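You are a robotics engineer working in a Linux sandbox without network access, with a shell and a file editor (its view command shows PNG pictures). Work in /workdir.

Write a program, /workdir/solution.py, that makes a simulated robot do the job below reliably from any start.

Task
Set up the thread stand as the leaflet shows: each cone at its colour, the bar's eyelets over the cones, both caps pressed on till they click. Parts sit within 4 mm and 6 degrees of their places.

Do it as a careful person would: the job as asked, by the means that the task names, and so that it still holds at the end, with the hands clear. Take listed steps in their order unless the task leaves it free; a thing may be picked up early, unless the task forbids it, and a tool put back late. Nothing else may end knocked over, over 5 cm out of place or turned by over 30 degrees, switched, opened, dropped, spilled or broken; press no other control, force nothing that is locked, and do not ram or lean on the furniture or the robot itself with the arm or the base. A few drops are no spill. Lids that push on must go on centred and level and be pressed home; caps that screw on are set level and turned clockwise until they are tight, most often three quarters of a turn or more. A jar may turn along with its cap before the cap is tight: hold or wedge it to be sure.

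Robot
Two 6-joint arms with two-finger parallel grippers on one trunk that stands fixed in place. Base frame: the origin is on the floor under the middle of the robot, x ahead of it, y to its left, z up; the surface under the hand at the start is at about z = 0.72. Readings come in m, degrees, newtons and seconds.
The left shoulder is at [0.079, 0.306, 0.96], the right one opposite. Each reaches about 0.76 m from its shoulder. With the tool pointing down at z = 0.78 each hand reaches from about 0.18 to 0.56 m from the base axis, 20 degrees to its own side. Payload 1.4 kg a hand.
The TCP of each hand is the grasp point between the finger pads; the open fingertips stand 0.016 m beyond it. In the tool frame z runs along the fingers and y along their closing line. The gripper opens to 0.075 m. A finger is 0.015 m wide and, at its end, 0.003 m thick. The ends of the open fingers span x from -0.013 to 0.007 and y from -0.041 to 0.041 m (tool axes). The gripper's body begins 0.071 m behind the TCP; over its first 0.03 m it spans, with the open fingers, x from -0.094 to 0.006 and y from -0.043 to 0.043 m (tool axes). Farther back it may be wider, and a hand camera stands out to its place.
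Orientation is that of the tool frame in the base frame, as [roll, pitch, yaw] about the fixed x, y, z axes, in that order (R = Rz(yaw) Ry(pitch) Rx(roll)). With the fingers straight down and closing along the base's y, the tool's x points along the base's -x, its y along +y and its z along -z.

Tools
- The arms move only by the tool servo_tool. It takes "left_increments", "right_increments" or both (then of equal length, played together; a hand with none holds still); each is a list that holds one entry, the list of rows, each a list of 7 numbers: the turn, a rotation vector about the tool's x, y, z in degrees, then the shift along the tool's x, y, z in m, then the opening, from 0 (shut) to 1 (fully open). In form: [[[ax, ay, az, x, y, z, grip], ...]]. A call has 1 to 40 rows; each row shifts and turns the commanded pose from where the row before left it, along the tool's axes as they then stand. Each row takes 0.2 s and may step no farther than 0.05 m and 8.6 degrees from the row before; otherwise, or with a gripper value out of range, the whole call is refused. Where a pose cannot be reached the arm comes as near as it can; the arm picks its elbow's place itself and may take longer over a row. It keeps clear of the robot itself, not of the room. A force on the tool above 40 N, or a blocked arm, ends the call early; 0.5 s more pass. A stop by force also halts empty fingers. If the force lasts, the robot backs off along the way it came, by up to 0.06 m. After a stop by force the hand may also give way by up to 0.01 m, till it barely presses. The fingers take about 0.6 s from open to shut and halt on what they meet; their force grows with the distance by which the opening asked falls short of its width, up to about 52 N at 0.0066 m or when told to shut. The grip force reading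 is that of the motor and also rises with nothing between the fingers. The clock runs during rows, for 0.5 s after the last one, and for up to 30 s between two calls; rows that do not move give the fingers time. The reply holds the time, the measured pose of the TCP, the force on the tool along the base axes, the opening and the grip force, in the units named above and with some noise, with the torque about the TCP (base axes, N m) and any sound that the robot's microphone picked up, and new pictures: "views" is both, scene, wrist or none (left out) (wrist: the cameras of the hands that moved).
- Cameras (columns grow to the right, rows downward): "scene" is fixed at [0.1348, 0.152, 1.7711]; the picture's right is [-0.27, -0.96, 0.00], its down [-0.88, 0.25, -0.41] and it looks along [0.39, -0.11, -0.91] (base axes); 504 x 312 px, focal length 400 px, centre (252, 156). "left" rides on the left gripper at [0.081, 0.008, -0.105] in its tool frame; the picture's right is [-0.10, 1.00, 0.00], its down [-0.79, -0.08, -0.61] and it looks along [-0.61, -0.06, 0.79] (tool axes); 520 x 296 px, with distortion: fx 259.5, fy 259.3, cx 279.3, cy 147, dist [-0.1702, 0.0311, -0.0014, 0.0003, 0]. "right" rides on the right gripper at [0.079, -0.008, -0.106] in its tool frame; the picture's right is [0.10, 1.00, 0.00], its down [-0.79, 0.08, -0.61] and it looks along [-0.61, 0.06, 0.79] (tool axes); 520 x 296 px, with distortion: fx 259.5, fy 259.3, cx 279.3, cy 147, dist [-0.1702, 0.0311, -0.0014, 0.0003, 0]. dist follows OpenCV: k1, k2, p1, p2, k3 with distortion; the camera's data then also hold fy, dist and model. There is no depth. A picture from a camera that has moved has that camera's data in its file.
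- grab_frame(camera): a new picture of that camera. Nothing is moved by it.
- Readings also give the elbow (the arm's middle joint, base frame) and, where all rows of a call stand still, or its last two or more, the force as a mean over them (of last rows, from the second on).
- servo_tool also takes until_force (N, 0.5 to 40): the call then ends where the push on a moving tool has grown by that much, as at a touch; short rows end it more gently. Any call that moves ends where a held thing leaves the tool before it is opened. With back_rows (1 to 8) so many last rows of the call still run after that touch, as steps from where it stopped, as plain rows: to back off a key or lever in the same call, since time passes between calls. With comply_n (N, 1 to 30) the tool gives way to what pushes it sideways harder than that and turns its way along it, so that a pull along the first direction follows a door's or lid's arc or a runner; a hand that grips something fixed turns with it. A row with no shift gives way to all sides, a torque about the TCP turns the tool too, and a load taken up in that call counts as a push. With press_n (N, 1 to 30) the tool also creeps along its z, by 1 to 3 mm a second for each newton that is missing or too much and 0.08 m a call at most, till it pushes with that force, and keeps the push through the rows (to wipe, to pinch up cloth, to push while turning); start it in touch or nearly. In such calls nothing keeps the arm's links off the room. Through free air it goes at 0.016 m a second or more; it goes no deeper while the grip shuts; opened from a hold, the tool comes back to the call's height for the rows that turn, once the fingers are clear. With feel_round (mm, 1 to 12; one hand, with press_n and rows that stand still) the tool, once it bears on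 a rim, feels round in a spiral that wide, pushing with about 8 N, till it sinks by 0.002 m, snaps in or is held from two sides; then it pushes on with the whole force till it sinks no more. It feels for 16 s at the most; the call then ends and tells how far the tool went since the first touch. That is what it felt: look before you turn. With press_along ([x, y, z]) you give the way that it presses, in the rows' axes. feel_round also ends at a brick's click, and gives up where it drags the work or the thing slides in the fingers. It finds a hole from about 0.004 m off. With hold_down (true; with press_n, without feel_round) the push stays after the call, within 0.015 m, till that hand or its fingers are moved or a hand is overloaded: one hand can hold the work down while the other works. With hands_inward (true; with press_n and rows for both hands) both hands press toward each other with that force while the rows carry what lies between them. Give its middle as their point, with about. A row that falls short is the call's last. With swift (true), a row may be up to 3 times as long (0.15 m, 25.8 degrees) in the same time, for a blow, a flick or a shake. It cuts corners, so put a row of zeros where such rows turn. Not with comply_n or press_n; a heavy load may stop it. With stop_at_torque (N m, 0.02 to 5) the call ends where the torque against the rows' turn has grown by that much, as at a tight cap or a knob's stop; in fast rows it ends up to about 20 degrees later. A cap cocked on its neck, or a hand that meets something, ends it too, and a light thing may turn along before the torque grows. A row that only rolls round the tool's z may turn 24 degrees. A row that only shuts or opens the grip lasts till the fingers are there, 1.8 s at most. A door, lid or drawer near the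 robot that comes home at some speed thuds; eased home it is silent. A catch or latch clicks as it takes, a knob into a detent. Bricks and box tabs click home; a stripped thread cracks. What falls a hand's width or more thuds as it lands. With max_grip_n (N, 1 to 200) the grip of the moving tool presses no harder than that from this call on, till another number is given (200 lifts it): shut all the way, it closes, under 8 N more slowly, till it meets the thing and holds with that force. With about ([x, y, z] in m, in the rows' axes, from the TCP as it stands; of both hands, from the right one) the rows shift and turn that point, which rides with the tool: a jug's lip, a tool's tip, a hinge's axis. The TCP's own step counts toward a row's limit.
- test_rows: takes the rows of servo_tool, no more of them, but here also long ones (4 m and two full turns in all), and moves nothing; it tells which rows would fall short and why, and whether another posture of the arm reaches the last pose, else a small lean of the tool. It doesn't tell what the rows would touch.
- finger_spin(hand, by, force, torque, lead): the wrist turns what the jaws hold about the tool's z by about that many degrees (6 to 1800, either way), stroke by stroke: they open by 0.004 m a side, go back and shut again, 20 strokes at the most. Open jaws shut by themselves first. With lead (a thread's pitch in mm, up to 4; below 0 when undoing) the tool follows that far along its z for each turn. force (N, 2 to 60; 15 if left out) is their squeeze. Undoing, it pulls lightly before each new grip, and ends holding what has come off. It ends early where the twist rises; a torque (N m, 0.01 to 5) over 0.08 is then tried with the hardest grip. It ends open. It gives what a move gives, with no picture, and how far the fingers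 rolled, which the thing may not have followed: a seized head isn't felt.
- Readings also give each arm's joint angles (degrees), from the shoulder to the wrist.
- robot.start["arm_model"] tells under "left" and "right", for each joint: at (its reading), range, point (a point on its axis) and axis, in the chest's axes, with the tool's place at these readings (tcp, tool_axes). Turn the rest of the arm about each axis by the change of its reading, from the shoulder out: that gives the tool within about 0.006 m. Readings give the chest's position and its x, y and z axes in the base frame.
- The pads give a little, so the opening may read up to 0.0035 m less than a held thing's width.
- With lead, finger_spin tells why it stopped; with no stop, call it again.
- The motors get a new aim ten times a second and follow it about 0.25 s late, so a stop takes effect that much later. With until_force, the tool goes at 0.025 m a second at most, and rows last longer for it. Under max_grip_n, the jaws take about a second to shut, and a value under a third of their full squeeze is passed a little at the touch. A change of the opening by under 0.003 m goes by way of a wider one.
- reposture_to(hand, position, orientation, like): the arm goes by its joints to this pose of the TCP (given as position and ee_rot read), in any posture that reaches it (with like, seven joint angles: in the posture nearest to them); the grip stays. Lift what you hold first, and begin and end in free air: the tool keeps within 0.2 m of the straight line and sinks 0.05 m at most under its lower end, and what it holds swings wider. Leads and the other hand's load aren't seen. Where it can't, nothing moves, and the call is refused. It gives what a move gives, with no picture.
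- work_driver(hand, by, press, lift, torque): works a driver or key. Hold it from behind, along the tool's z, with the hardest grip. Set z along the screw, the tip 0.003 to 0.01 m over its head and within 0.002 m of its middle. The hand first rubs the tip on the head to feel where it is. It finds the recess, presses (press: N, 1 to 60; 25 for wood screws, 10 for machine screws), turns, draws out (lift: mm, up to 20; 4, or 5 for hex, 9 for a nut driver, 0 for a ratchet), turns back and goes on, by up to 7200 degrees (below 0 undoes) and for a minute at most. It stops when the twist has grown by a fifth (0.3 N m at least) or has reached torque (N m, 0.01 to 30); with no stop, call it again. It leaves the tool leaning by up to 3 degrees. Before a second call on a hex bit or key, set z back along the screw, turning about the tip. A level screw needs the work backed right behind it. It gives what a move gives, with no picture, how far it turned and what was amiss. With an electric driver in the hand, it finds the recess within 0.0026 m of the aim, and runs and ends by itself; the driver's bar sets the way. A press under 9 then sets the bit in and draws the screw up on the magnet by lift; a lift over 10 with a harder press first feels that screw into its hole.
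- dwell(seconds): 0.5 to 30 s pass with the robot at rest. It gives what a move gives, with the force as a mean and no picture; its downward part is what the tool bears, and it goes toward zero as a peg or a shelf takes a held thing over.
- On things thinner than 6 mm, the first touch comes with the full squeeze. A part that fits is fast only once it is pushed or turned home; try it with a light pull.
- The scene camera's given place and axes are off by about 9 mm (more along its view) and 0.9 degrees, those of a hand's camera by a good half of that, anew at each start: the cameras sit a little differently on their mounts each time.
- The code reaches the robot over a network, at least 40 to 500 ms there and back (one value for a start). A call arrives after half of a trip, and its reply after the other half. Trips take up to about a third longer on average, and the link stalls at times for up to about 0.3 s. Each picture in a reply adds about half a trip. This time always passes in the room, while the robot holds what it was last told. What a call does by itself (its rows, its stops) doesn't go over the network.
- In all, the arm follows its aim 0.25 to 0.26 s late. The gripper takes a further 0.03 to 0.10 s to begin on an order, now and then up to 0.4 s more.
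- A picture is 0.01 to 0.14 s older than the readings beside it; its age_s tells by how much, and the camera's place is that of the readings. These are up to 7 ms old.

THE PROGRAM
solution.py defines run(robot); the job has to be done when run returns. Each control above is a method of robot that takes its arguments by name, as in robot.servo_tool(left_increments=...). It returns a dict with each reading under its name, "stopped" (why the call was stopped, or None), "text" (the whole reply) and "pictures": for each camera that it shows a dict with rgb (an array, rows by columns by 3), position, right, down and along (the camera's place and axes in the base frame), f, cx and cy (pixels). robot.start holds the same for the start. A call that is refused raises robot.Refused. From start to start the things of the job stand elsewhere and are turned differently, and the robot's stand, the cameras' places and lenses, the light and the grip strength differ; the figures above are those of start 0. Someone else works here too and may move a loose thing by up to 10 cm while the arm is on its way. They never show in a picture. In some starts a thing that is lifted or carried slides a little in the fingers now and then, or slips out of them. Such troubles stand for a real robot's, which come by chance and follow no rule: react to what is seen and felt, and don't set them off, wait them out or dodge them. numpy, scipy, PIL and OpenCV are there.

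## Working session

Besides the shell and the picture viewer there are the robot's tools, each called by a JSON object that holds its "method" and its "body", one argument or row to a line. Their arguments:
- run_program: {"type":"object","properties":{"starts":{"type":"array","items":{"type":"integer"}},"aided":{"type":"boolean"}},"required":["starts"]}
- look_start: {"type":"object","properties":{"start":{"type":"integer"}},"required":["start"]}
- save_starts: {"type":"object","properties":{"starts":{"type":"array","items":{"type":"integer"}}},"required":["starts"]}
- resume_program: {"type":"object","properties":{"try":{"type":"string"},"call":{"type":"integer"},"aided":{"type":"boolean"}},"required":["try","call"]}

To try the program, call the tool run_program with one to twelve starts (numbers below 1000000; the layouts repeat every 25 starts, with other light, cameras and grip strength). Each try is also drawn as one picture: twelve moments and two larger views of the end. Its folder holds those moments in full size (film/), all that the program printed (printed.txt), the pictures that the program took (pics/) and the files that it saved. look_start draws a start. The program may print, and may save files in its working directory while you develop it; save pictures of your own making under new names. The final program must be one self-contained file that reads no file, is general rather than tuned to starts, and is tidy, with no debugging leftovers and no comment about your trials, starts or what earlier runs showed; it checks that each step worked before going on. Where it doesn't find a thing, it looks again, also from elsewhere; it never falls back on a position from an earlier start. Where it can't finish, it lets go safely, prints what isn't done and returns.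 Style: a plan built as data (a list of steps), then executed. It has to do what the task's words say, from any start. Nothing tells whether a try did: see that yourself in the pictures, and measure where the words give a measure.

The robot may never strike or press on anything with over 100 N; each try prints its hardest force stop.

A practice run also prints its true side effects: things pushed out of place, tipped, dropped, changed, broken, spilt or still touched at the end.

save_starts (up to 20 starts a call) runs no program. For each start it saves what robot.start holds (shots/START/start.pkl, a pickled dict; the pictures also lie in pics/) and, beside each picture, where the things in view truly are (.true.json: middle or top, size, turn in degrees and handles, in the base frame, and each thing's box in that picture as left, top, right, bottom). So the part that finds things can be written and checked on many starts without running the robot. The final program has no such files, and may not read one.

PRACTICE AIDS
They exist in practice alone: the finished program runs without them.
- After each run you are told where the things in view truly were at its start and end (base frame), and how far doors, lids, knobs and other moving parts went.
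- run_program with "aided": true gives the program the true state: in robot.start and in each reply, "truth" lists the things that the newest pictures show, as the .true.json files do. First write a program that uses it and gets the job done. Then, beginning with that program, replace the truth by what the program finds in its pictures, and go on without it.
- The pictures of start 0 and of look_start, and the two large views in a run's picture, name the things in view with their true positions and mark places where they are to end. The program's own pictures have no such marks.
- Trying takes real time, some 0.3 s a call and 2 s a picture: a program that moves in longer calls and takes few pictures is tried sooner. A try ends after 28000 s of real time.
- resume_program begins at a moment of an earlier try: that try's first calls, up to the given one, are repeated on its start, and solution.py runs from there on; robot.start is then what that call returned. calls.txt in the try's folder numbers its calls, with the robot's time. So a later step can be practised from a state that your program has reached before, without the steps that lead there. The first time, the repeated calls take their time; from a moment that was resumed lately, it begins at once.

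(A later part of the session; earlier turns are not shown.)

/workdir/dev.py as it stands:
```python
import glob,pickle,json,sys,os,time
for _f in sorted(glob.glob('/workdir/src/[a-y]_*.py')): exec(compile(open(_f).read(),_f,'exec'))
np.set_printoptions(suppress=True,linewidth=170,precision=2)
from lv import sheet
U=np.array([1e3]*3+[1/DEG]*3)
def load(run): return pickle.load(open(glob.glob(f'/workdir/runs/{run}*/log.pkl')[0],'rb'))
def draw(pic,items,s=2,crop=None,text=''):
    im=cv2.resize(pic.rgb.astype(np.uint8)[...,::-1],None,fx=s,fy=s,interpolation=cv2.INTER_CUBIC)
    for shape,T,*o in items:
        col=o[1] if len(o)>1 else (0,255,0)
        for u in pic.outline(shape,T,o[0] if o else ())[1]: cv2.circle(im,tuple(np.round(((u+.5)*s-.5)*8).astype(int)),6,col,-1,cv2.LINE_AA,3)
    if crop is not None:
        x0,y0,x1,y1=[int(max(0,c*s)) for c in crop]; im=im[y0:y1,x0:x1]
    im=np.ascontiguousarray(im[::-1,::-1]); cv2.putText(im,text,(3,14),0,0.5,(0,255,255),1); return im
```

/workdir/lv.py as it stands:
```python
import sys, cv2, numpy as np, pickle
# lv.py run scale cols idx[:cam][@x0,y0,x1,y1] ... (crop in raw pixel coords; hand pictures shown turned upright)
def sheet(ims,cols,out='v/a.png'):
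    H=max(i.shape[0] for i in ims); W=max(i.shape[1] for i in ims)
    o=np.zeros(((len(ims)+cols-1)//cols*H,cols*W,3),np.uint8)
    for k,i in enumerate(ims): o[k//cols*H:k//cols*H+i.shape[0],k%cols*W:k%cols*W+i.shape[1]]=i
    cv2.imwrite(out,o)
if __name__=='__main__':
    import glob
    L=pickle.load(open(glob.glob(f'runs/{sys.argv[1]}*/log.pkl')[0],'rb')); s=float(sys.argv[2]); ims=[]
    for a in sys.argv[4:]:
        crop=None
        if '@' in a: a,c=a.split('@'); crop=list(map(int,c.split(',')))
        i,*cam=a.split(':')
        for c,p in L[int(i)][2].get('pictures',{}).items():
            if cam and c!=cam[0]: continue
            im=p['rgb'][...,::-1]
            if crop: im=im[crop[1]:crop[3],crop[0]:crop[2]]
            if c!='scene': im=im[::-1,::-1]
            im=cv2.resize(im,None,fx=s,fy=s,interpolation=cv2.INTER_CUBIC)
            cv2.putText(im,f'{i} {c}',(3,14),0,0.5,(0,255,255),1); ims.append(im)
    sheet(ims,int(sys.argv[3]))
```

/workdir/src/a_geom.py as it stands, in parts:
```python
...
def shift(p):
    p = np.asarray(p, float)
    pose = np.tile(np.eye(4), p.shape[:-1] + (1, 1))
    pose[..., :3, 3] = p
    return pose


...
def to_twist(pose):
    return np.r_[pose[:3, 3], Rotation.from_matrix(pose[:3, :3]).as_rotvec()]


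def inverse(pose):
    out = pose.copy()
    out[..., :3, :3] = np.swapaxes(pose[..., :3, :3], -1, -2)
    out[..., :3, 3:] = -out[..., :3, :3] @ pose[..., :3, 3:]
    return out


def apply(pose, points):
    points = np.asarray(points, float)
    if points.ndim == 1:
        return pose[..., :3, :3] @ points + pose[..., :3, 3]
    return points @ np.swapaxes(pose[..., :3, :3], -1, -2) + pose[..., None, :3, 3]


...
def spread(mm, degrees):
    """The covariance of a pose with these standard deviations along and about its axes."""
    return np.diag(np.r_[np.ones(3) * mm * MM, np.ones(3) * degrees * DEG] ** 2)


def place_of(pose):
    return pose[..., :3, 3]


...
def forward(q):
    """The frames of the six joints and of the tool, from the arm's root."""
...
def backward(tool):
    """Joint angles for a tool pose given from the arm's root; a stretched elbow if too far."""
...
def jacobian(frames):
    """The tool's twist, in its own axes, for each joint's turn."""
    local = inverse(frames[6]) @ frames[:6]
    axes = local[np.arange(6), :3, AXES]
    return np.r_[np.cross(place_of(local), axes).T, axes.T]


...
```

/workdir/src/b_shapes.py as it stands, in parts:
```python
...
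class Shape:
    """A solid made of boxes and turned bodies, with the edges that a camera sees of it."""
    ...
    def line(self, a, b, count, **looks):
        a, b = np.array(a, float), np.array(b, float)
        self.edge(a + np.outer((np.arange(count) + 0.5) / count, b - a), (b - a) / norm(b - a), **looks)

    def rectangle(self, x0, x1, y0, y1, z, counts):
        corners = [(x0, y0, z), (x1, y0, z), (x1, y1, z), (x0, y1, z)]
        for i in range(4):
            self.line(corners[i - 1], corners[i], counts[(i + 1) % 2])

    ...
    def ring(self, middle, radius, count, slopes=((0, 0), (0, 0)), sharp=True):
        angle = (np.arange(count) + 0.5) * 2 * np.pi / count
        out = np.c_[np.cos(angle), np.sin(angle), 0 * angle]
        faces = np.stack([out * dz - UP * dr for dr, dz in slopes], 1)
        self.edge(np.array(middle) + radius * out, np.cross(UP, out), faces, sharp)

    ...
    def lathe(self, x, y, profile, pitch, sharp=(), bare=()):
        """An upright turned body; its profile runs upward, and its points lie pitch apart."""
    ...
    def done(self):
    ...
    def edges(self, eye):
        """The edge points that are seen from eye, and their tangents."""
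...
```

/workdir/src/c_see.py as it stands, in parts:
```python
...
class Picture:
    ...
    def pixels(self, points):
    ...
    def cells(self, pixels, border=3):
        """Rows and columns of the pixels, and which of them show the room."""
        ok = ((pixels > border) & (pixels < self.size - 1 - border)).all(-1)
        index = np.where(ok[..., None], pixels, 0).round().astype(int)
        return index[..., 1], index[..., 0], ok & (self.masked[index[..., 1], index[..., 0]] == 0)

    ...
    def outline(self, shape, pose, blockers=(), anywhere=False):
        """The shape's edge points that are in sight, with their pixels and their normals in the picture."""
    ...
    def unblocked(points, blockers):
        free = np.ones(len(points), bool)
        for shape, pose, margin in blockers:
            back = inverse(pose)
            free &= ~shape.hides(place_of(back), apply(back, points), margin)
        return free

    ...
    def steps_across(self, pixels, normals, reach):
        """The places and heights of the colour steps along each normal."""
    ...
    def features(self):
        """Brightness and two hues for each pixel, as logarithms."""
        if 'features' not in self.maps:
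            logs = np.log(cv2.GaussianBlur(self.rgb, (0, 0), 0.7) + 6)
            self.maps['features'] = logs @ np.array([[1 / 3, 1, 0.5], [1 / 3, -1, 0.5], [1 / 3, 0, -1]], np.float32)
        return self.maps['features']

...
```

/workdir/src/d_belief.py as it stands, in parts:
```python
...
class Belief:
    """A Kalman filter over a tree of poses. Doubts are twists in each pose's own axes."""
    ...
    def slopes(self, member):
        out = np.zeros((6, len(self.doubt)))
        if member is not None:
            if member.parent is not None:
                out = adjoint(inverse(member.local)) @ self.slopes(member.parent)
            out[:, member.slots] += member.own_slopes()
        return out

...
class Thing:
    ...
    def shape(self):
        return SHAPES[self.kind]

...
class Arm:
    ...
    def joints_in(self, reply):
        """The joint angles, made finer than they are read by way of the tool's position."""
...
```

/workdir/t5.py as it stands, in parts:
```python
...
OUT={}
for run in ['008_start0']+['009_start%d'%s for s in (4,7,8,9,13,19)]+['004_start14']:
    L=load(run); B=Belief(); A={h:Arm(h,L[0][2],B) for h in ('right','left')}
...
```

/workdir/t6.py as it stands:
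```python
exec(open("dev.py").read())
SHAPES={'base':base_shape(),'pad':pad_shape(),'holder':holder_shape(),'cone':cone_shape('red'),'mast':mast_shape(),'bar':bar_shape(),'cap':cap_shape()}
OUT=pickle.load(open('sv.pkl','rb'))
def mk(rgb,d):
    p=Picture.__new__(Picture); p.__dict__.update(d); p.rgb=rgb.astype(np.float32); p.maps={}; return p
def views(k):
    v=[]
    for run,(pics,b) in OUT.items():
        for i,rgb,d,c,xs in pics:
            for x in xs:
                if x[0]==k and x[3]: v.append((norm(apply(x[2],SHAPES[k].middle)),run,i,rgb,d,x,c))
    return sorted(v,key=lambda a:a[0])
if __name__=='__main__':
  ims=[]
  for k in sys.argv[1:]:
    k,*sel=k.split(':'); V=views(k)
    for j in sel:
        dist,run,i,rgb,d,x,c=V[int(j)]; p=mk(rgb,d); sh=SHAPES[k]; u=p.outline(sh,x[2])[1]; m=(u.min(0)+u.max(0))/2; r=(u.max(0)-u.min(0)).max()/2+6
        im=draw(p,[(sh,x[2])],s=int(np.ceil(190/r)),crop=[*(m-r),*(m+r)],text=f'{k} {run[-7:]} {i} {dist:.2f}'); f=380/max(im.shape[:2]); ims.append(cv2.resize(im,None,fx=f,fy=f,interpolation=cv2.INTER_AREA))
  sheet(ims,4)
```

View /workdir/v/a.png

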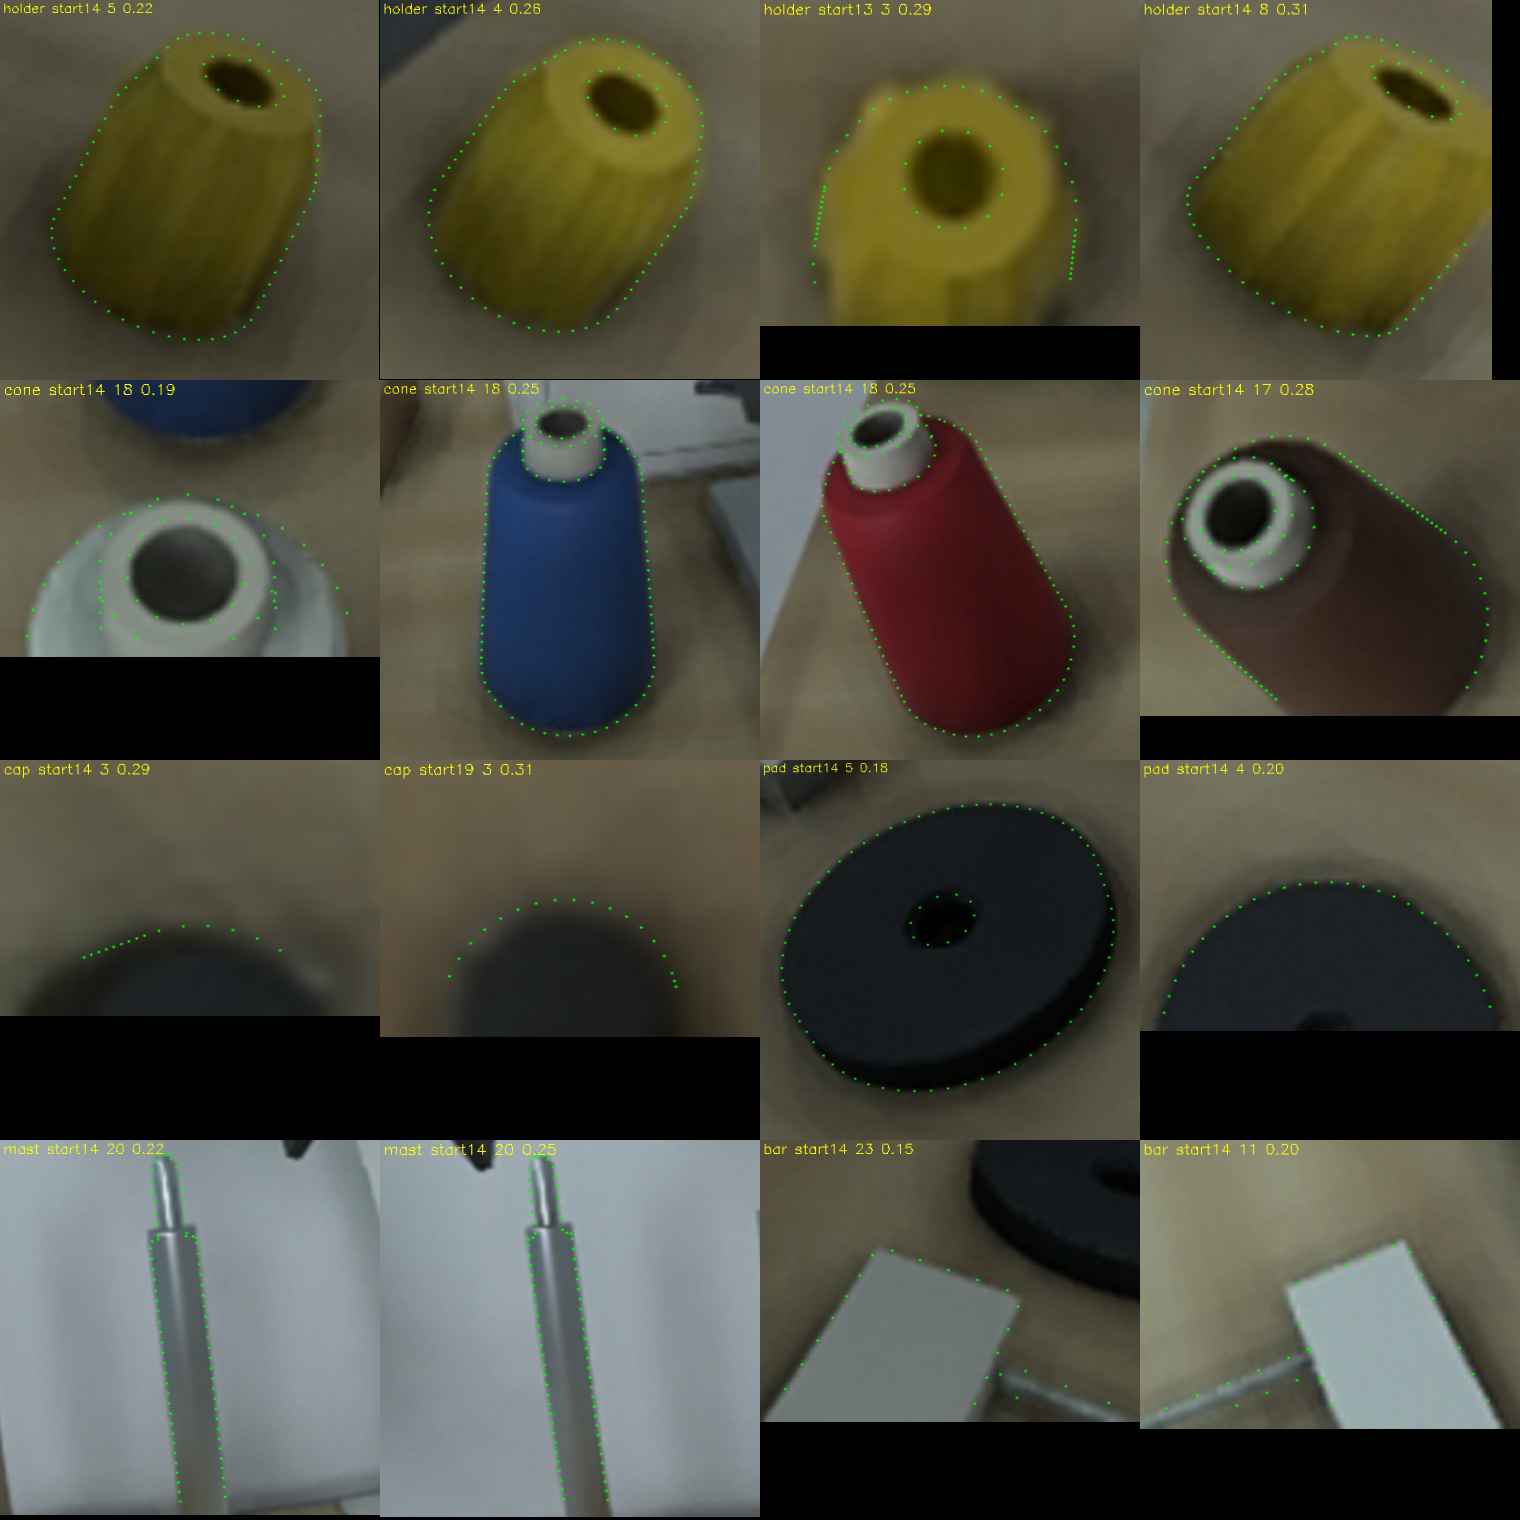

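```bash
cd /workdir && cat > shfit.py <<'EOF'
exec(open("dev.py").read())
from scipy.spatial import cKDTree
def shfit(make,p0,views,free=spread(.3,.1),its=4,sd=1.5):
    """views: (pic,pose,blockers)"""
    p=np.array(p0,float)
    for it in range(its):
        S=make(*p); Sp=[make(*(p+.02*e)) for e in np.eye(len(p))]; H=np.eye(len(p))/sd**2; g=H@(np.array(p0)-p); rs=[]
        w0=(1.3,.9,.7,.6,.6,.6)[it]
        for pic,T,bl in views:
            f=pic.fit(S,T,free,bl,slack=0); P,u,n=pic.outline(S,f.pose,bl)
            if len(P)<15 or f.score<.45: continue
            off,h=pic.steps_across(u,n,3); b=np.minimum(h/12,1)**2*np.sqrt(np.minimum(h/40,1))*np.exp(-.5*(off/w0)**2); t=b.sum(1); w=t/(t+.15)/.5**2; m=(b*off).sum(1)/(t+1e-9)
            Jp=[]
            for s in Sp:
                Q=s.edges(place_of(inverse(f.pose)))[0]; d,j=cKDTree(Q).query(P)
                Jp.append(np.where(d<1e-4,((pic.pixels(apply(f.pose,Q[j]))-u)*n).sum(1)/.02,0))
            Jp=np.array(Jp).T; Jx=pic.slopes(f.pose,P,n); Lx=np.linalg.inv(free+1e-14*np.eye(6)); A=(Jx.T*w)@Jx+Lx; Bm=(Jp.T*w)@Jx@np.linalg.inv(A)
            H+=(Jp.T*w)@Jp-Bm@(Jx.T*w)@Jp; g+=(Jp.T*w)@m-Bm@((Jx.T*w)@m+Lx@to_twist(inverse(f.pose)@T)); rs.append((np.sqrt((w*m*m).sum()/w.sum()),f.score))
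        p=p+np.linalg.solve(H,g)
    print(make.__name__,len(rs),np.mean(rs,0),dict(zip(make.__code__.co_varnames,[f'{a:.2f}({b:.2f})' for a,b in zip(p,np.sqrt(np.diag(np.linalg.inv(H))))]))); return p
def pad(r,h,hole):
    s=Shape(); s.lathe(0,0,[(r,0),(r,h)],2.5); s.ring((0,0,h),hole,10); return s.done()
def holder(r0,r1,z1,r2,z2,hole):
    s=Shape(); s.lathe(0,0,[(r0,0),(r1,z1),(r2,z2)],2,sharp=(2,)); s.ring((0,0,z2),hole,12); return s.done()
def cone(rf,zf,ra,rb,zb,rc,zc,rd,zd,re,rt,zt,hole):
    s=Shape(); s.lathe(0,0,[(rf,0),(rf,zf),(ra,zf),(rb,zb),(rc,zc),(rd,zd),(re,zd),(rt,zt)],3.5,sharp=(6,7)); s.ring((0,0,zt),hole,14); return s.done()
def mast(r,zs,rp,zp,rt,zt):
    s=Shape(); s.lathe(0,0,[(r,45),(r,zs),(rp,zs),(rp,zp),(rt,zt)],2,bare=(0,2,3)); return s.done()
def cap(r,z1,r2,z2):
    s=Shape(); s.lathe(0,0,[(r,0),(r,z1),(r2,z2)],1.6); return s.done()
def bar(w,l,h,hole,rr,zr,xe,re,he,hy):
    s=Shape(); s.box((-w,-l,0),(w,l,h)); s.rectangle(-w,w,-l,l,h,(5,40))
    for x in (-w,w): s.line((x,-l,0),(x,l,0),30,faces=[(x,0,0),-UP],sharp=False)
    for y in (hy,-hy): s.ring((0,y,h),hole,14)
    for y in SPINDLES: s.rod((-12,y,zr),(-48,y,zr),rr,rr,7); s.lathe(-xe,y,[(re,zr-he),(re,zr+he)],4)
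    return s.done()
def base(x0,x1,w,zt,lx,lw,lh,lz,sr,sz,tr,tz,kx,kr,kz,ki):
    s=Shape(); s.box((x0,-w,0),(x1,w,zt)); s.rectangle(x0,x1,-w,w,zt,(20,50))
    for y in SPINDLES:
        s.rectangle(lx-lw,lx+lw,y-lh,y+lh,zt+lz,(3,10)); s.lathe(0,y,[(sr,zt),(sr,sz),(tr,tz)],4,bare=(0,1))
    for y in SOCKETS: s.lathe(kx,y,[(kr,zt),(kr,kz)],4,sharp=(1,)); s.ring((kx,y,kz),ki,14)
    return s.done()
EOF
cat > t7.py <<'EOF'
exec(open("shfit.py").read()); _n=__name__; __name__='x'; exec(open("t6.py").read())
def vs(k,n): return [(mk(rgb,d),x[2],[(SHAPES[kk],T,m) for (_,T,m),kk in zip(x[7],x[8])]) for _,run,i,rgb,d,x,c in views(k)[:n]]
shfit(pad,(25,8,5.5),vs('pad',40)); shfit(holder,(13.5,12.5,20,9.5,30,4.3),vs('holder',50)); shfit(cone,(18,4,23,25,9,19,78,15,84,10,9.2,94,6),vs('cone',50))
shfit(mast,(6.5,164.5,4,181,1.7,186),vs('mast',30)); shfit(cap,(9.5,14,7.5,16.5),vs('cap',30)); shfit(bar,(11,125,12,4.7,1.6,8,55.5,6.5,1.5,75),vs('bar',40))
shfit(base,(-42.5,71.2,149.9,12,-34.7,4.4,17.9,.5,4,76.5,1.7,81.5,55.5,12.4,45.7,6.9),vs('base',40),free=spread(np.array([1,1,.3]),.2))
# colours
F={}
for run,(pics,b) in OUT.items():
    for i,rgb,d,c,xs in pics:
        p=mk(rgb,d); g=np.array([(x,y,0) for x in np.arange(-.18,.06,.01) for y in np.arange(-.45,.35,.01) if x<-.05 or abs(y)>.17]); r,cc,ok=p.cells(p.pixels(apply(inverse(c)@b,g)))
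        if ok.sum()<30: continue
        tint=np.median(p.features()[r,cc][ok],0); F.setdefault('tint',[]).append(tint[None]); F.setdefault('table',[]).append(p.features()[r,cc][ok]-tint)
        for x in xs:
            if not x[3]: continue
            bl=[(SHAPES[kk],T,m) for (_,T,m),kk in zip(x[7],x[8])]
            for col,P in SHAPES[x[0]].probes:
                X_=apply(x[2],P); r,cc,ok=p.cells(p.pixels(X_)); ok&=p.unblocked(X_,bl); f=p.features()[r,cc]-tint
                if col=='vivid':
                    for j in range(4): F.setdefault('label%d'%j,[]).append(f[3*j:3*j+3][ok[3*j:3*j+3]])
                    continue
                f=f[ok]
                if not len(f): continue
                if x[0]=='cone':
                    m=np.median(f,0); col='cone '+('blue' if m[1]<-.45 else 'red' if m[1]>.6 else 'brown' if m[1]>.05 else 'white')
                F.setdefault(col+' '+x[0],[]).append(f)
for k,v in F.items():
    v=np.concatenate(v); print(k.ljust(18),len(v),*np.percentile(v,[3,50,97],axis=0).T)
EOF
time python t7.py
```

```text
pad 40 [0.25 0.85] {'r': '25.84(0.02)', 'h': '6.77(0.07)', 'hole': '5.09(0.04)'}
holder 50 [0.32 0.79] {'r0': '13.52(0.04)', 'r1': '12.85(0.04)', 'z1': '20.26(0.22)', 'r2': '9.87(0.02)', 'z2': '29.90(0.05)', 'hole': '4.02(0.03)'}
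cone 50 [0.28 0.82] {'rf': '18.20(0.21)', 'zf': '0.89(0.20)', 'ra': '19.55(0.21)', 'rb': '25.41(0.03)', 'zb': '10.69(0.14)', 'rc': '18.10(0.04)', 'zc': '79.74(0.14)', 'rd': '15.36(0.09)', 'zd': '84.23(0.10)', 're': '9.56(0.03)', 'rt': '9.12(0.02)', 'zt': '93.72(0.07)', 'hole': '5.58(0.02)'}
mast 30 [0.22 0.84] {'r': '6.74(0.01)', 'zs': '164.29(0.11)', 'rp': '3.53(0.04)', 'zp': '183.13(0.53)', 'rt': '1.34(0.36)', 'zt': '185.41(0.20)'}
cap 29 [0.23 0.86] {'r': '9.47(0.03)', 'z1': '11.78(0.18)', 'r2': '7.15(0.31)', 'z2': '17.00(0.53)'}
bar 40 [0.3  0.79] {'w': '11.05(0.01)', 'l': '125.06(0.05)', 'h': '11.23(0.07)', 'hole': '3.87(0.02)', 'rr': '1.28(0.02)', 'zr': '6.14(0.07)', 'xe': '56.03(0.04)', 're': '6.15(0.04)', 'he': '0.17(0.10)', 'hy': '75.01(0.04)'}
base 40 [0.31 0.77] {'x0': '-42.11(0.04)', 'x1': '71.31(0.07)', 'w': '149.92(0.04)', 'zt': '12.45(0.09)', 'lx': '-34.63(0.04)', 'lw': '4.41(0.02)', 'lh': '17.91(0.03)', 'lz': '0.77(0.07)', 'sr': '4.02(0.01)', 'sz': '77.06(0.23)', 'tr': '1.76(0.15)', 'tz': '80.85(0.15)', 'kx': '55.74(0.04)', 'kr': '12.44(0.02)', 'kz': '46.19(0.07)', 'ki': '6.82(0.03)'}
tint               101 [4.31 4.53 4.74] [-0.01  0.07  0.13] [0.17 0.27 0.36]
table              82982 [-1.08  0.    0.36] [-0.17  0.    0.05] [-0.38  0.    0.13]
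plate base         1098 [-0.15  0.05  0.21] [-0.16 -0.15 -0.12] [-0.34 -0.32 -0.27]
label0             190 [-0.58 -0.41 -0.2 ] [-0.49 -0.41 -0.25] [-0.93 -0.84 -0.59]
label1             234 [-0.83 -0.63 -0.32] [-0.05  0.08  0.15] [-0.21 -0.07  0.02]
label2             254 [0.19 0.36 0.49] [-0.14 -0.13 -0.11] [-0.29 -0.27 -0.24]
label3             217 [-0.73 -0.58 -0.36] [0.37 0.68 0.91] [-0.09  0.05  0.14]
black pad          1623 [-1.19 -1.07 -0.92] [-0.19 -0.16 -0.11] [-0.4  -0.36 -0.3 ]
yellow holder      1214 [-0.77 -0.44 -0.02] [0.   0.06 0.12] [0.76 1.13 1.43]
cone brown cone    417 [-1.22 -0.91 -0.17] [-0.05  0.21  0.27] [-0.19  0.1   0.19]
cone white cone    637 [-0.95  0.09  0.58] [-0.46 -0.11 -0.05] [-0.9  -0.25 -0.14]
white bar          602 [0.25 0.39 0.49] [-0.14 -0.13 -0.1 ] [-0.28 -0.26 -0.24]
black cap          324 [-1.4  -1.07 -0.88] [-0.18 -0.13 -0.06] [-0.34 -0.27 -0.14]
cone red cone      488 [-1.12 -0.73 -0.24] [0.9  1.09 1.3 ] [0.09 0.21 0.3 ]
steel mast         350 [-0.39 -0.03  0.34] [-0.14 -0.06  0.07] [-0.32 -0.19  0.09]
cone blue cone     478 [-0.9  -0.56 -0.16] [-0.57 -0.51 -0.42] [-1.06 -0.98 -0.84]
real	0m16.242s
user	0m16.337s
sys	0m0.104s
```

```bash
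cd /workdir && cat > t8.py <<'EOF'
__name__='x'; exec(open("t6.py").read())
ims=[]
for run in ('008_start0','009_start8','009_start9','009_start19'):
    pics,b=OUT[run]; xs,ys=np.meshgrid(np.arange(.45,-.35,-.002),np.arange(.6,-.7,-.002),indexing='ij'); G=np.stack([xs,ys,0*xs],-1); S=[]
    for i,rgb,d,c,_ in pics:
        p=mk(rgb,d); Xc=apply(inverse(c)@b,G.reshape(-1,3)); r,cc,ok=p.cells(p.pixels(Xc)); S.append(np.where(ok[:,None],p.rgb[r,cc],np.nan))
    S=np.array(S); wood=np.nan_to_num(S[...,0]/(S[...,2]+5),nan=-1); wood[wood>1.8]=0; k=wood.argmax(0); im=np.nan_to_num(S[k,np.arange(len(k))]).reshape(G.shape).astype(np.uint8)[...,::-1].copy()
    for x in np.arange(-.3,.41,.1): cv2.line(im,(0,round((.45-x)/.002)),(8,round((.45-x)/.002)),(0,255,255)); cv2.putText(im,'%.1f'%x,(10,round((.45-x)/.002)+4),0,.4,(0,255,255))
    for y in np.arange(-.6,.51,.1): cv2.line(im,(round((.6-y)/.002),0),(round((.6-y)/.002),8),(0,255,255)); cv2.putText(im,'%.1f'%y,(round((.6-y)/.002)-10,20),0,.4,(0,255,255))
    ims.append(im)
sheet(ims,2)
EOF
python t8.py
```

```text
(no output)
```

View /workdir/v/a.png

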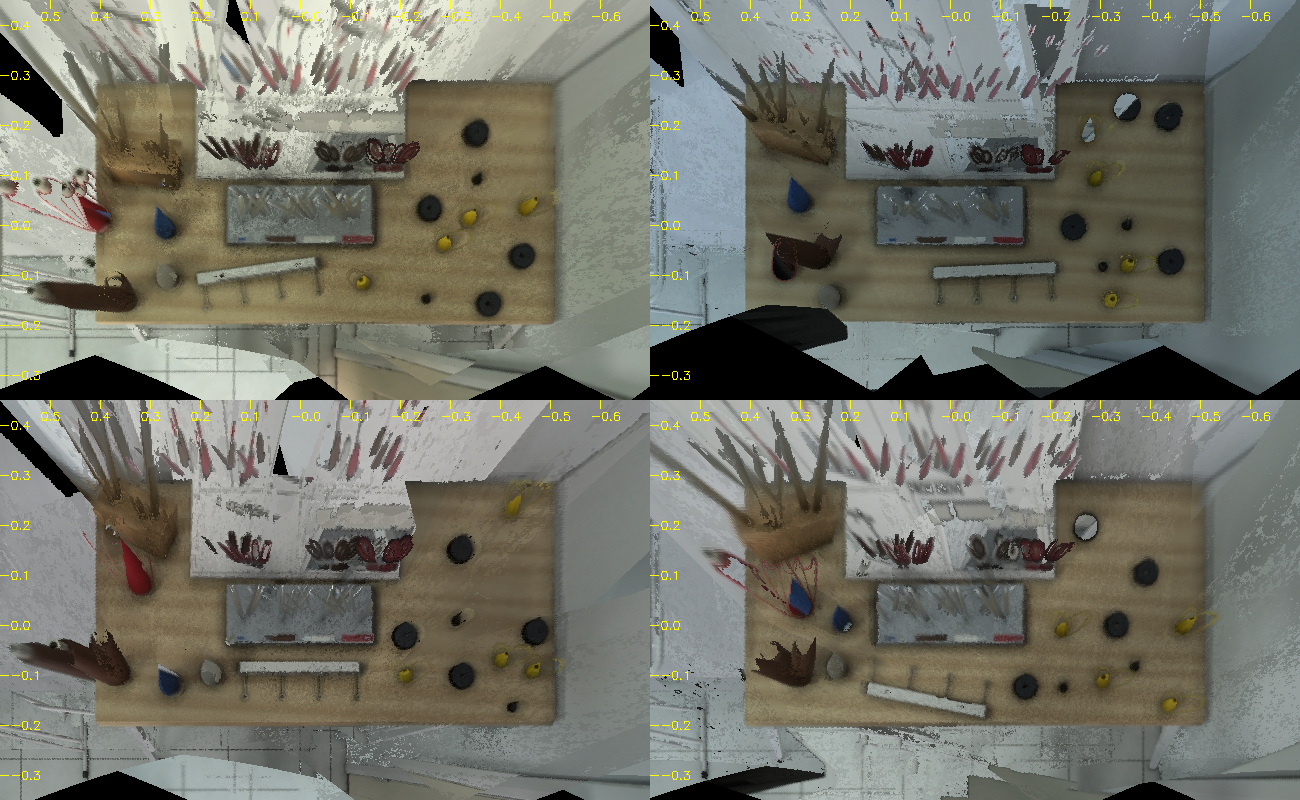

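```bash
cd /workdir && grep -E "^(RA|RC|Rdown|pose)" runs/007_start14/out.txt | sed 's/  */ /g' | awk '/^pose/{n++} n==2||n==3' | cut -c1-130 | head -44; python - <<'EOF'
import json,glob
seen=set()
for s in (0,8,9,14,19):
    for f in glob.glob(f'shots/{s}/pics/*.true.json'):
        for t in json.load(open(f))['things']:
            if t['name'] not in ('cone pad','cone holder','thread cone','mast','guide bar','mast cap') and (s,t['name']) not in seen: seen.add((s,t['name'])); print(s,{k:v for k,v in t.items() if k in('name','centre','size','yaw')})
EOF
ls runs/007_start14 runs/007_start14/film
```

```text
pose [0.5 0.1 0.86] 2.6779732924972736e-08 [42.28 51.64 63.94 24.41 90. -0. ] [ 0. 0.54 1.32 -1.86 0. 0. ]
RA mm [-0.3 -0.6 0.7] deg [ 0.01 -0.21 0.23 -0.02 0.04 -0.31]
RA mm [-1.1 -0. -1.6] deg [ 0.16 0.05 0.18 -0.03 0.35 0.18]
RA mm [-0.5 0.1 -1.3] deg [-0.01 0.08 0.1 -0.09 -0.13 0.21]
RA mm [ 1. -0.1 2.3] deg [-0.02 0.15 -0.85 0.81 0.17 -0.03]
RC0 mm [-1.9 -0.6 -5.4] deg [0.09 0.45 0.08 0.17 0.04 0.05]
RC mm [-1.5 -0.9 -4.8] deg [0.04 0.35 0.18 0.07 0.01 0.01]
RC mm [-0.4 0.3 -0.7] deg [ 0.05 0.01 0.14 -0.15 0.02 0.02]
RC mm [-0.6 0.5 0.9] deg [ 0.08 -0.17 0.16 -0.08 0.04 0.05]
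RC mm [-0.3 1. 1.3] deg [ 0.1 -0.04 -0.18 0.12 0.05 0.06]
RC mm [-0.8 -0.3 -3.3] deg [ 0.05 0.16 0.38 -0.34 0.08 0.1 ]
Rdown mm [-0.28 -0.18 1.5 ] deg [-0.03 -0.27 0.19 -0.02 -0.16 -0.19]
Rdown mm [-0.14 -0.15 3.69] deg [-0.03 -0.45 0.08 0.18 -0.16 -0.19]
Rdown mm [-0.3 0.09 2.58] deg [-0. -0.2 -0.23 0.43 -0.14 -0.17]
Rdown mm [0.75 1.04 5.07] deg [-0. -0.24 -0.59 0.53 -0.14 -0.17]
Rdown mm [0.81 1.39 4.66] deg [ 0.01 -0.06 -0.89 0.74 -0.2 -0.24]
Rdown mm [1.07 1.45 5.45] deg [ 0.01 -0.22 -0.66 0.49 -0.14 -0.16]
pose [0.55 0.05 0.96] 5.142796999368926e-07 [35.54 46.62 52.71 35.67 90. -0. ] [ 0. -0.35 2.91 -2.55 0. 0. ]
RA mm [ 0.3 -0.8 -3.2] deg [-0.07 0.22 0.17 -0.09 -0.07 -0.37]
RA mm [-0.3 -0.8 -1.7] deg [0. 0.09 0.06 0.15 0.2 0.1 ]
RA mm [-0.3 0.3 1.8] deg [ 0.06 -0.1 -0.18 0.18 0.11 0.21]
RA mm [ 0.4 -0.1 0.3] deg [ 0.02 0.1 -0.24 0.14 0.13 -0.17]
RC0 mm [-0.5 0.8 10.2] deg [ 0.06 -0.43 -1.24 1.07 -0.05 0.15]
RC mm [-1.6 0.1 -7.5] deg [ 0.05 0.16 1.1 -0.66 -0.13 0.07]
RC mm [-0.1 -1.6 1. ] deg [-0.02 -0.07 -0.22 0.48 0.31 -0.2 ]
RC mm [-1.1 -0.2 -2.3] deg [ 0.04 -0.15 0.68 -0.33 0.03 0.13]
RC mm [-1.4 -0.9 -3.4] deg [-0. -0.27 1.09 -0.51 -0.04 -0.04]
RC mm [-1.3 -0.3 -2. ] deg [ 0.05 -0.22 0.73 -0.31 -0.01 -0.01]
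Rdown mm [0.45 0.84 1.51] deg [-0.03 -0.17 0.18 -0.41 -0.26 -0.06]
Rdown mm [0.02 0.98 2.11] deg [ 0.01 -0. -0.36 0.17 -0.23 -0.03]
Rdown mm [-0.6 -0.06 1.12] deg [-0.04 0.09 -0.52 0.63 -0.27 -0.07]
Rdown mm [-0.5 -0.29 0.33] deg [-0.05 0.29 -0.81 0.92 -0.21 -0.01]
Rdown mm [-0.49 0.19 1.75] deg [-0.02 0.29 -1.06 1.08 -0.26 -0.06]
Rdown mm [-1.26 0.09 0.06] deg [ 0.02 0.27 -0.76 0.99 -0.23 -0.03]
runs/007_start14:
calls.txt
film
film.png
log.pkl
out.txt
pics
printed.txt
solution.py

runs/007_start14/film:
00_0s.png
01_19s.png
02_37s.png
03_48s.png
04_69s.png
05_86s.png
06_105s.png
07_125s.png
08_151s.png
09_170s.png
10_201s.png
11_223s.png
```

```bash
cd /workdir && python - <<'EOF'
import cv2
from lv import sheet
a=[cv2.imread(f) for f in ('runs/007_start14/film/03_48s.png','runs/007_start14/film/10_201s.png')]
print(a[0].shape)
f=cv2.imread('runs/009_start9/film.png'); print(f.shape)
h=f.shape[0]
sheet([cv2.resize(i,None,fx=700/i.shape[1],fy=700/i.shape[1],interpolation=cv2.INTER_CUBIC) for i in a],2)
EOF
```

```text
(400, 640, 3)
(1000, 1280, 3)
```

View /workdir/v/a.png

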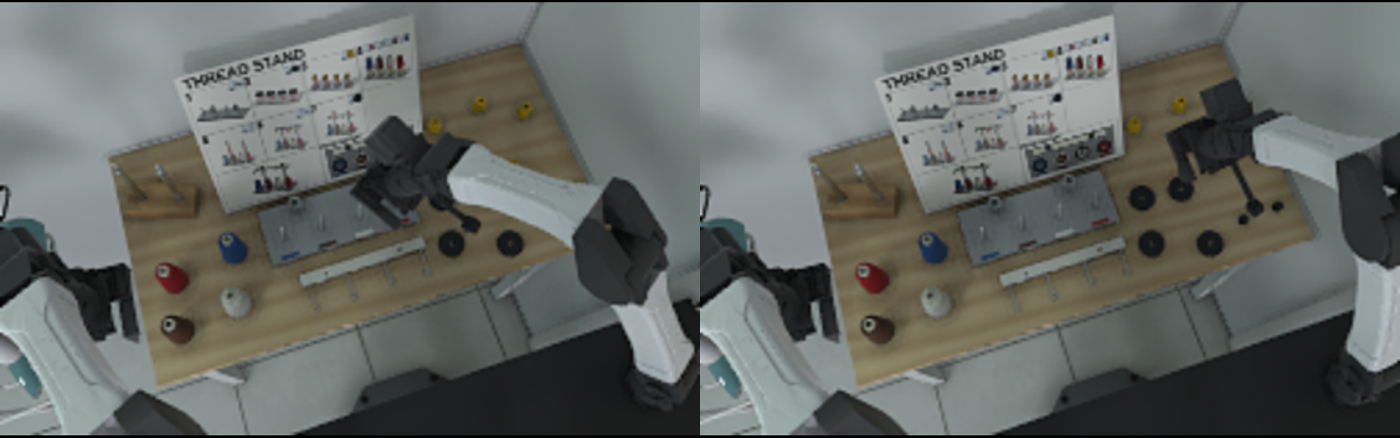

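```bash
cd /workdir && grep -E "^(Rpress)" runs/007_start14/out.txt | sed 's/  */ /g' | cut -c1-170; tail -12 runs/007_start14/out.txt | sed 's/  */ /g' | cut -c1-200 | head -8
```

```text
Rpress 0.745 [ 442.9 -310.2 750.7] [-0.19 0.97 -0.12 0.07 -0.63 -0.6 ] [-0.7, 0.8, 2.4] [-0.05, 0.07, -0.07] None
Rpress 0.741 [ 442.4 -310.4 746.4] [-0.17 0.95 -0.17 0.02 -0.67 -0.67] [-0.1, 1.7, 2.1] [-0.02, 0.07, -0.1] None
Rpress 0.737 [ 442.3 -310.3 741.5] [-0.17 0.77 -0.11 0.05 -0.62 -0.59] [-0.9, 0.4, 2.3] [-0.01, 0.03, -0.07] None
Rpress 0.733 [ 441.7 -310.2 739.7] [-0.18 1.28 -0.16 -0.5 -0.63 -0.6 ] [-2.6, -0.2, 5.3] [0.0, 0.08, -0.04] None
Rpress 0.729 [ 441.7 -310.6 739.2] [-0.12 2. -0.16 -1.23 -0.6 -0.54] [-4.2, 0.8, 9.1] [-0.02, 0.11, -0.05] None
Rpress 0.725 [ 441.7 -310.8 738.8] [-0.08 2.75 -0.17 -1.96 -0.58 -0.51] [-6.8, 0.5, 13.1] [-0.03, 0.12, -0.09] None
Rpress 0.721 [ 441.7 -310.7 738.4] [-0.1 3.5 -0.2 -2.69 -0.59 -0.52] [-9.6, 0.2, 17.6] [-0.03, 0.16, -0.08] None
Rpress 0.717 [ 441.8 -310.9 738. ] [-0.08 4.25 -0.22 -3.42 -0.63 -0.59] [-10.3, 0.7, 22.4] [-0.02, 0.2, -0.12] None
Rpress 0.713 [ 441.8 -310.9 737.7] [-0.08 5.04 -0.28 -4.14 -0.63 -0.59] [-12.9, 1.3, 24.7] [-0.02, 0.21, -0.1] None
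Rpress 0.709 [ 441.8 -311. 737.1] [-0.06 5.75 -0.25 -4.99 -0.62 -0.58] [-15.3, 0.7, 30.4] [-0.02, 0.22, -0.08] None
Rpress 0.705 [ 441.8 -310.4 736.4] [-0.15 6.46 -0.34 -5.61 -0.62 -0.57] [-18.4, 1.1, 33.7] [0.0, 0.24, -0.02] None
Rpress 0.701 [ 439. -308.8 739.4] [-0.23 8.14 -0.42 -7.92 -0.32 -0.72] [-1.7, 0.3, 4.0] [0.01, 0.14, -0.01] stopped in row 2 (right hand): the force on the tool passed it
Rpress 0.729 [ 441.7 -310.6 739.2] [-0.12 2. -0.16 -1.23 -0.6 -0.54] [-4.2, 0.8, 9.1] [-0.02, 0.11, -0.05] None
Rpress 0.725 [ 441.7 -310.8 738.8] [-0.08 2.75 -0.17 -1.96 -0.58 -0.51] [-6.8, 0.5, 13.1] [-0.03, 0.12, -0.09] None
Rpress 0.721 [ 441.7 -310.7 738.4] [-0.1 3.5 -0.2 -2.69 -0.59 -0.52] [-9.6, 0.2, 17.6] [-0.03, 0.16, -0.08] None
Rpress 0.717 [ 441.8 -310.9 738. ] [-0.08 4.25 -0.22 -3.42 -0.63 -0.59] [-10.3, 0.7, 22.4] [-0.02, 0.2, -0.12] None
Rpress 0.713 [ 441.8 -310.9 737.7] [-0.08 5.04 -0.28 -4.14 -0.63 -0.59] [-12.9, 1.3, 24.7] [-0.02, 0.21, -0.1] None
Rpress 0.709 [ 441.8 -311. 737.1] [-0.06 5.75 -0.25 -4.99 -0.62 -0.58] [-15.3, 0.7, 30.4] [-0.02, 0.22, -0.08] None
Rpress 0.705 [ 441.8 -310.4 736.4] [-0.15 6.46 -0.34 -5.61 -0.62 -0.57] [-18.4, 1.1, 33.7] [0.0, 0.24, -0.02] None
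Rpress 0.701 [ 439. -308.8 739.4] [-0.23 8.14 -0.42 -7.92 -0.32 -0.72] [-1.7, 0.3, 4.0] [0.01, 0.14, -0.01] stopped in row 2 (right hand): the force on the tool passed its limit at 40 N (the readings 
```

```bash
cd /workdir && cat > t9.py <<'EOF'
exec(open("dev.py").read())
L=load('007_start14'); a=Arm('right',L[0][2],Belief()); D=[];T=[]
for n,k,r in L[1:]:
    if 'cmd' not in r or r['stopped']: continue
    C=shift(r['cmd'][0]); C[:3,:3]=r['cmd'][1]; q=a.joints_in(r); qc=backward(inverse(a.root)@C); F=forward(q); R=F[6][:3,:3]
    D.append(qc-q); T.append(-jacobian(F).T@np.r_[R.T@r['right_wrist_force'],R.T@r['right_ft_torque']])
D=np.array(D);T=np.array(T)
for j in range(6):
    c=np.polyfit(D[:,j],T[:,j],1); print(j,c,(T[:,j]-np.polyval(c,D[:,j])).std().round(3),np.percentile(D[:,j],[5,25,75,95])/DEG)
print(L[-8][2]['text'][:400]); print([r['stopped'] for n,k,r in L if r['stopped']])
EOF
python t9.py
```

```text
0 [35.11  0.01] 0.315 [-0.19 -0.09  0.1   0.27]
1 [34.56 -0.04] 1.308 [-1.22 -0.21  0.93  3.45]
2 [47.9  -0.01] 1.53 [-0.97 -0.46  0.18  0.86]
3 [ 0.27 -0.09] 1.295 [-4.01 -0.58  0.26  0.91]
4 [-1.13 -0.  ] 0.097 [-0.62 -0.27  0.08  0.52]
5 [7.78 0.  ] 0.044 [-0.6  -0.15  0.2   0.6 ]
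time: 215.2
left_position: [0.3632, 0.4685, 0.9511]
left_ee_rot: [179.4, 0.7, -179.7]
left_wrist_force: [-0.4, 0.3, 0.7]
left_mean force: [-0.17, 0.12, -0.08]
left_ft_torque: [0.01, -0.02, 0.03]
left_opening: 0.0748
left_gripper_force: 0.1
left_joint angles: [-25.8, 24.6, 0.0, 81.0, 73.5, 90.2, -25.6]
left_elbow: [0.1785, 0.3575, 1.2008]
right_position: [0.4418, -0.311, 0.7371]
right_ee_rot: [-179
['stopped in row 2 (right hand): the force on the tool passed its limit at 40 N (the readings are from after the stop); the commanded pose is now the measured one']
```

```bash
cd /workdir && sed -i "s/    if 'cmd' not in r or r\['stopped'\]: continue/    if r['stopped']: break\n    if 'cmd' not in r: continue/" t9.py && python t9.py | head -6
```

```text
0 [35.14  0.01] 0.316 [-0.18 -0.09  0.11  0.27]
1 [47.81 -0.03] 1.169 [-1.22 -0.28  0.89  1.96]
2 [76.39  0.14] 1.456 [-0.97 -0.46  0.16  0.69]
3 [-1.73 -0.09] 1.311 [-1.33 -0.51  0.28  0.91]
4 [-2.53 -0.  ] 0.092 [-0.6  -0.22  0.08  0.54]
5 [8.17 0.  ] 0.041 [-0.58 -0.13  0.21  0.6 ]
```

```bash
cd /workdir && cat >> t9.py <<'EOF'
print('---')
for n,k,r in L[1:]:
    if r['stopped']: break
    if 'cmd' not in r: continue
    C=shift(r['cmd'][0]); C[:3,:3]=r['cmd'][1]; q=a.joints_in(r); qc=backward(inverse(a.root)@C); F=forward(q); R=F[6][:3,:3]
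    if r['time']>168 or 60<r['time']<72: print(r['time'],(qc-q)/DEG,-jacobian(F).T@np.r_[R.T@r['right_wrist_force'],R.T@r['right_ft_torque']],r['right_wrist_force'],r['right_ft_torque'],r.get('right_mean force'))
EOF
python t9.py | sed -n '/---/,$p' | sed 's/  */ /g' | awk 'NR<7 || NR%2==0' | tail -22
```

```text
---
61.8 [ 0.12 0.84 0.8 -1.08 0.26 0.46] [ 0.57 0.88 0.36 -0.04 -0.11 0.1 ] [0.1, -1.4, 1.8] [-0.03, 0.07, 0.09] None
62.8 [ 0.12 -1.35 0.57 0.05 -0. 0.18] [ 0.3 -0.86 0.69 1.09 -0.09 0.06] [4.8, 3.6, -2.6] [0.06, -0.1, 0.03] None
66.0 [ 0.06 -0.15 -0.32 -0.01 0.08 0.08] [ 0.2 -0.06 1.3 1.23 -0.14 0.01] [5.2, 4.4, -1.2] [-0.11, 0.01, -0.06] None
69.0 [-0.08 -0.29 -0.15 0.04 -0.16 0.04] [0.02 0.71 1.37 1. 0.02 0.01] [3.5, 3.1, 0.5] [-0.02, 0.05, 0.02] None
170.0 [ 0.16 -0.08 -0.32 0.05 -0.08 0.01] [ 0.12 -0.73 -1.17 -0.61 -0.01 0.02] [-2.6, -0.6, -0.9] [0.04, -0.07, 0.02] None
176.0 [ 0.07 -0.04 -0.17 0.06 -0.22 -0.12] [-0.07 -0.72 -0.94 -0.4 -0. -0.01] [-1.9, 0.0, -1.3] [-0.02, -0.13, -0.02] None
178.2 [-0.05 -0.03 0.04 -0.13 -0.08 -0.16] [-0.7 0.41 1.44 0.92 0.26 -0.08] [4.2, 2.1, -0.5] [-0.01, 0.09, -0.01] None
180.2 [-0.04 -0.04 -0.46 -0.02 -0.1 0.44] [-0.49 -0.25 -0.23 -0.12 0.15 0.01] [-0.3, 1.0, -0.4] [-0.05, 0.05, 0.04] None
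182.1 [-0.09 -0.03 -0.46 0.61 -0.63 -0.34] [-0.33 -0.29 -0.03 0.11 0.13 -0.09] [0.4, 0.9, -1.0] [0.02, -0.05, -0.05] None
184.1 [ 0.09 -0.7 -0.91 0.91 0.44 0.18] [ 0.11 -1.19 -0.7 -0.01 -0.01 0.13] [0.4, -0.5, -3.2] [0.05, -0.1, 0.13] None
190.8 [-0.09 -0.02 -0.2 -0.05 -0.42 0.03] [ 0.3 -1.16 -3. -1.84 -0.05 -0.01] [-8.3, -1.6, 0.1] [0.09, -0.14, -0.01] None
197.2 [ 0.03 -0.18 -0.51 0.44 -0.03 0.1 ] [-0.26 0.21 0.11 -0.01 0.1 -0.04] [-0.1, 0.6, 0.6] [0.0, 0.04, -0.01] None
198.9 [ 0.09 0.82 -0.05 0.23 0.06 0.1 ] [-0.15 -0.09 -0.68 -0.51 0.04 -0.02] [-2.3, 0.1, 0.7] [-0.02, 0.01, -0.01] None
200.4 [ 0.09 0.86 0.17 -0.2 0.05 0.1 ] [ 0.13 0.27 -1.39 -1.17 -0.04 -0.05] [-5.6, -0.8, 2.9] [0.01, 0.02, -0.06] None
202.0 [-0.01 1.01 0.09 -0.18 0.04 0.05] [ 0.28 0.63 0.36 0.05 -0.09 -0. ] [0.0, -0.6, 1.6] [0.02, 0.04, -0.02] None
204.5 [-0.16 0.97 -0.14 0.08 -0.57 -0.58] [-0.23 0.65 0.16 -0.03 0.05 -0.07] [-0.7, 0.8, 2.4] [-0.05, 0.07, -0.07] [-0.59, 0.74, 3.14]
206.9 [-0.16 0.77 -0.08 -0.01 -0.63 -0.58] [-0.07 0.6 0.08 -0.04 0.02 -0.07] [-0.9, 0.4, 2.3] [-0.01, 0.03, -0.07] [-1.91, 0.6, 2.64]
209.2 [-0.11 1.99 -0.08 -1.36 -0.58 -0.56] [-0.21 2.25 0.01 -0.31 0.07 -0.06] [-4.2, 0.8, 9.1] [-0.02, 0.11, -0.05] [-5.42, 0.9, 9.35]
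211.6 [-0.1 3.49 -0.13 -2.8 -0.58 -0.55] [ 0.11 4.08 -0.58 -0.88 -0.08 -0.05] [-9.6, 0.2, 17.6] [-0.03, 0.16, -0.08] [-9.08, 0.86, 17.88]
214.0 [-0.05 5.04 -0.21 -4.28 -0.57 -0.58] [-0.25 5.85 -0.57 -1.09 0.08 -0.12] [-12.9, 1.3, 24.7] [-0.02, 0.21, -0.1] [-12.32, 1.28, 25.53]
216.4 [-0.13 6.48 -0.3 -5.71 -0.58 -0.57] [-0.21 7.83 -1.13 -1.64 0.09 -0.05] [-18.4, 1.1, 33.7] [0.0, 0.24, -0.02] [-16.77, 0.99, 34.67]
```

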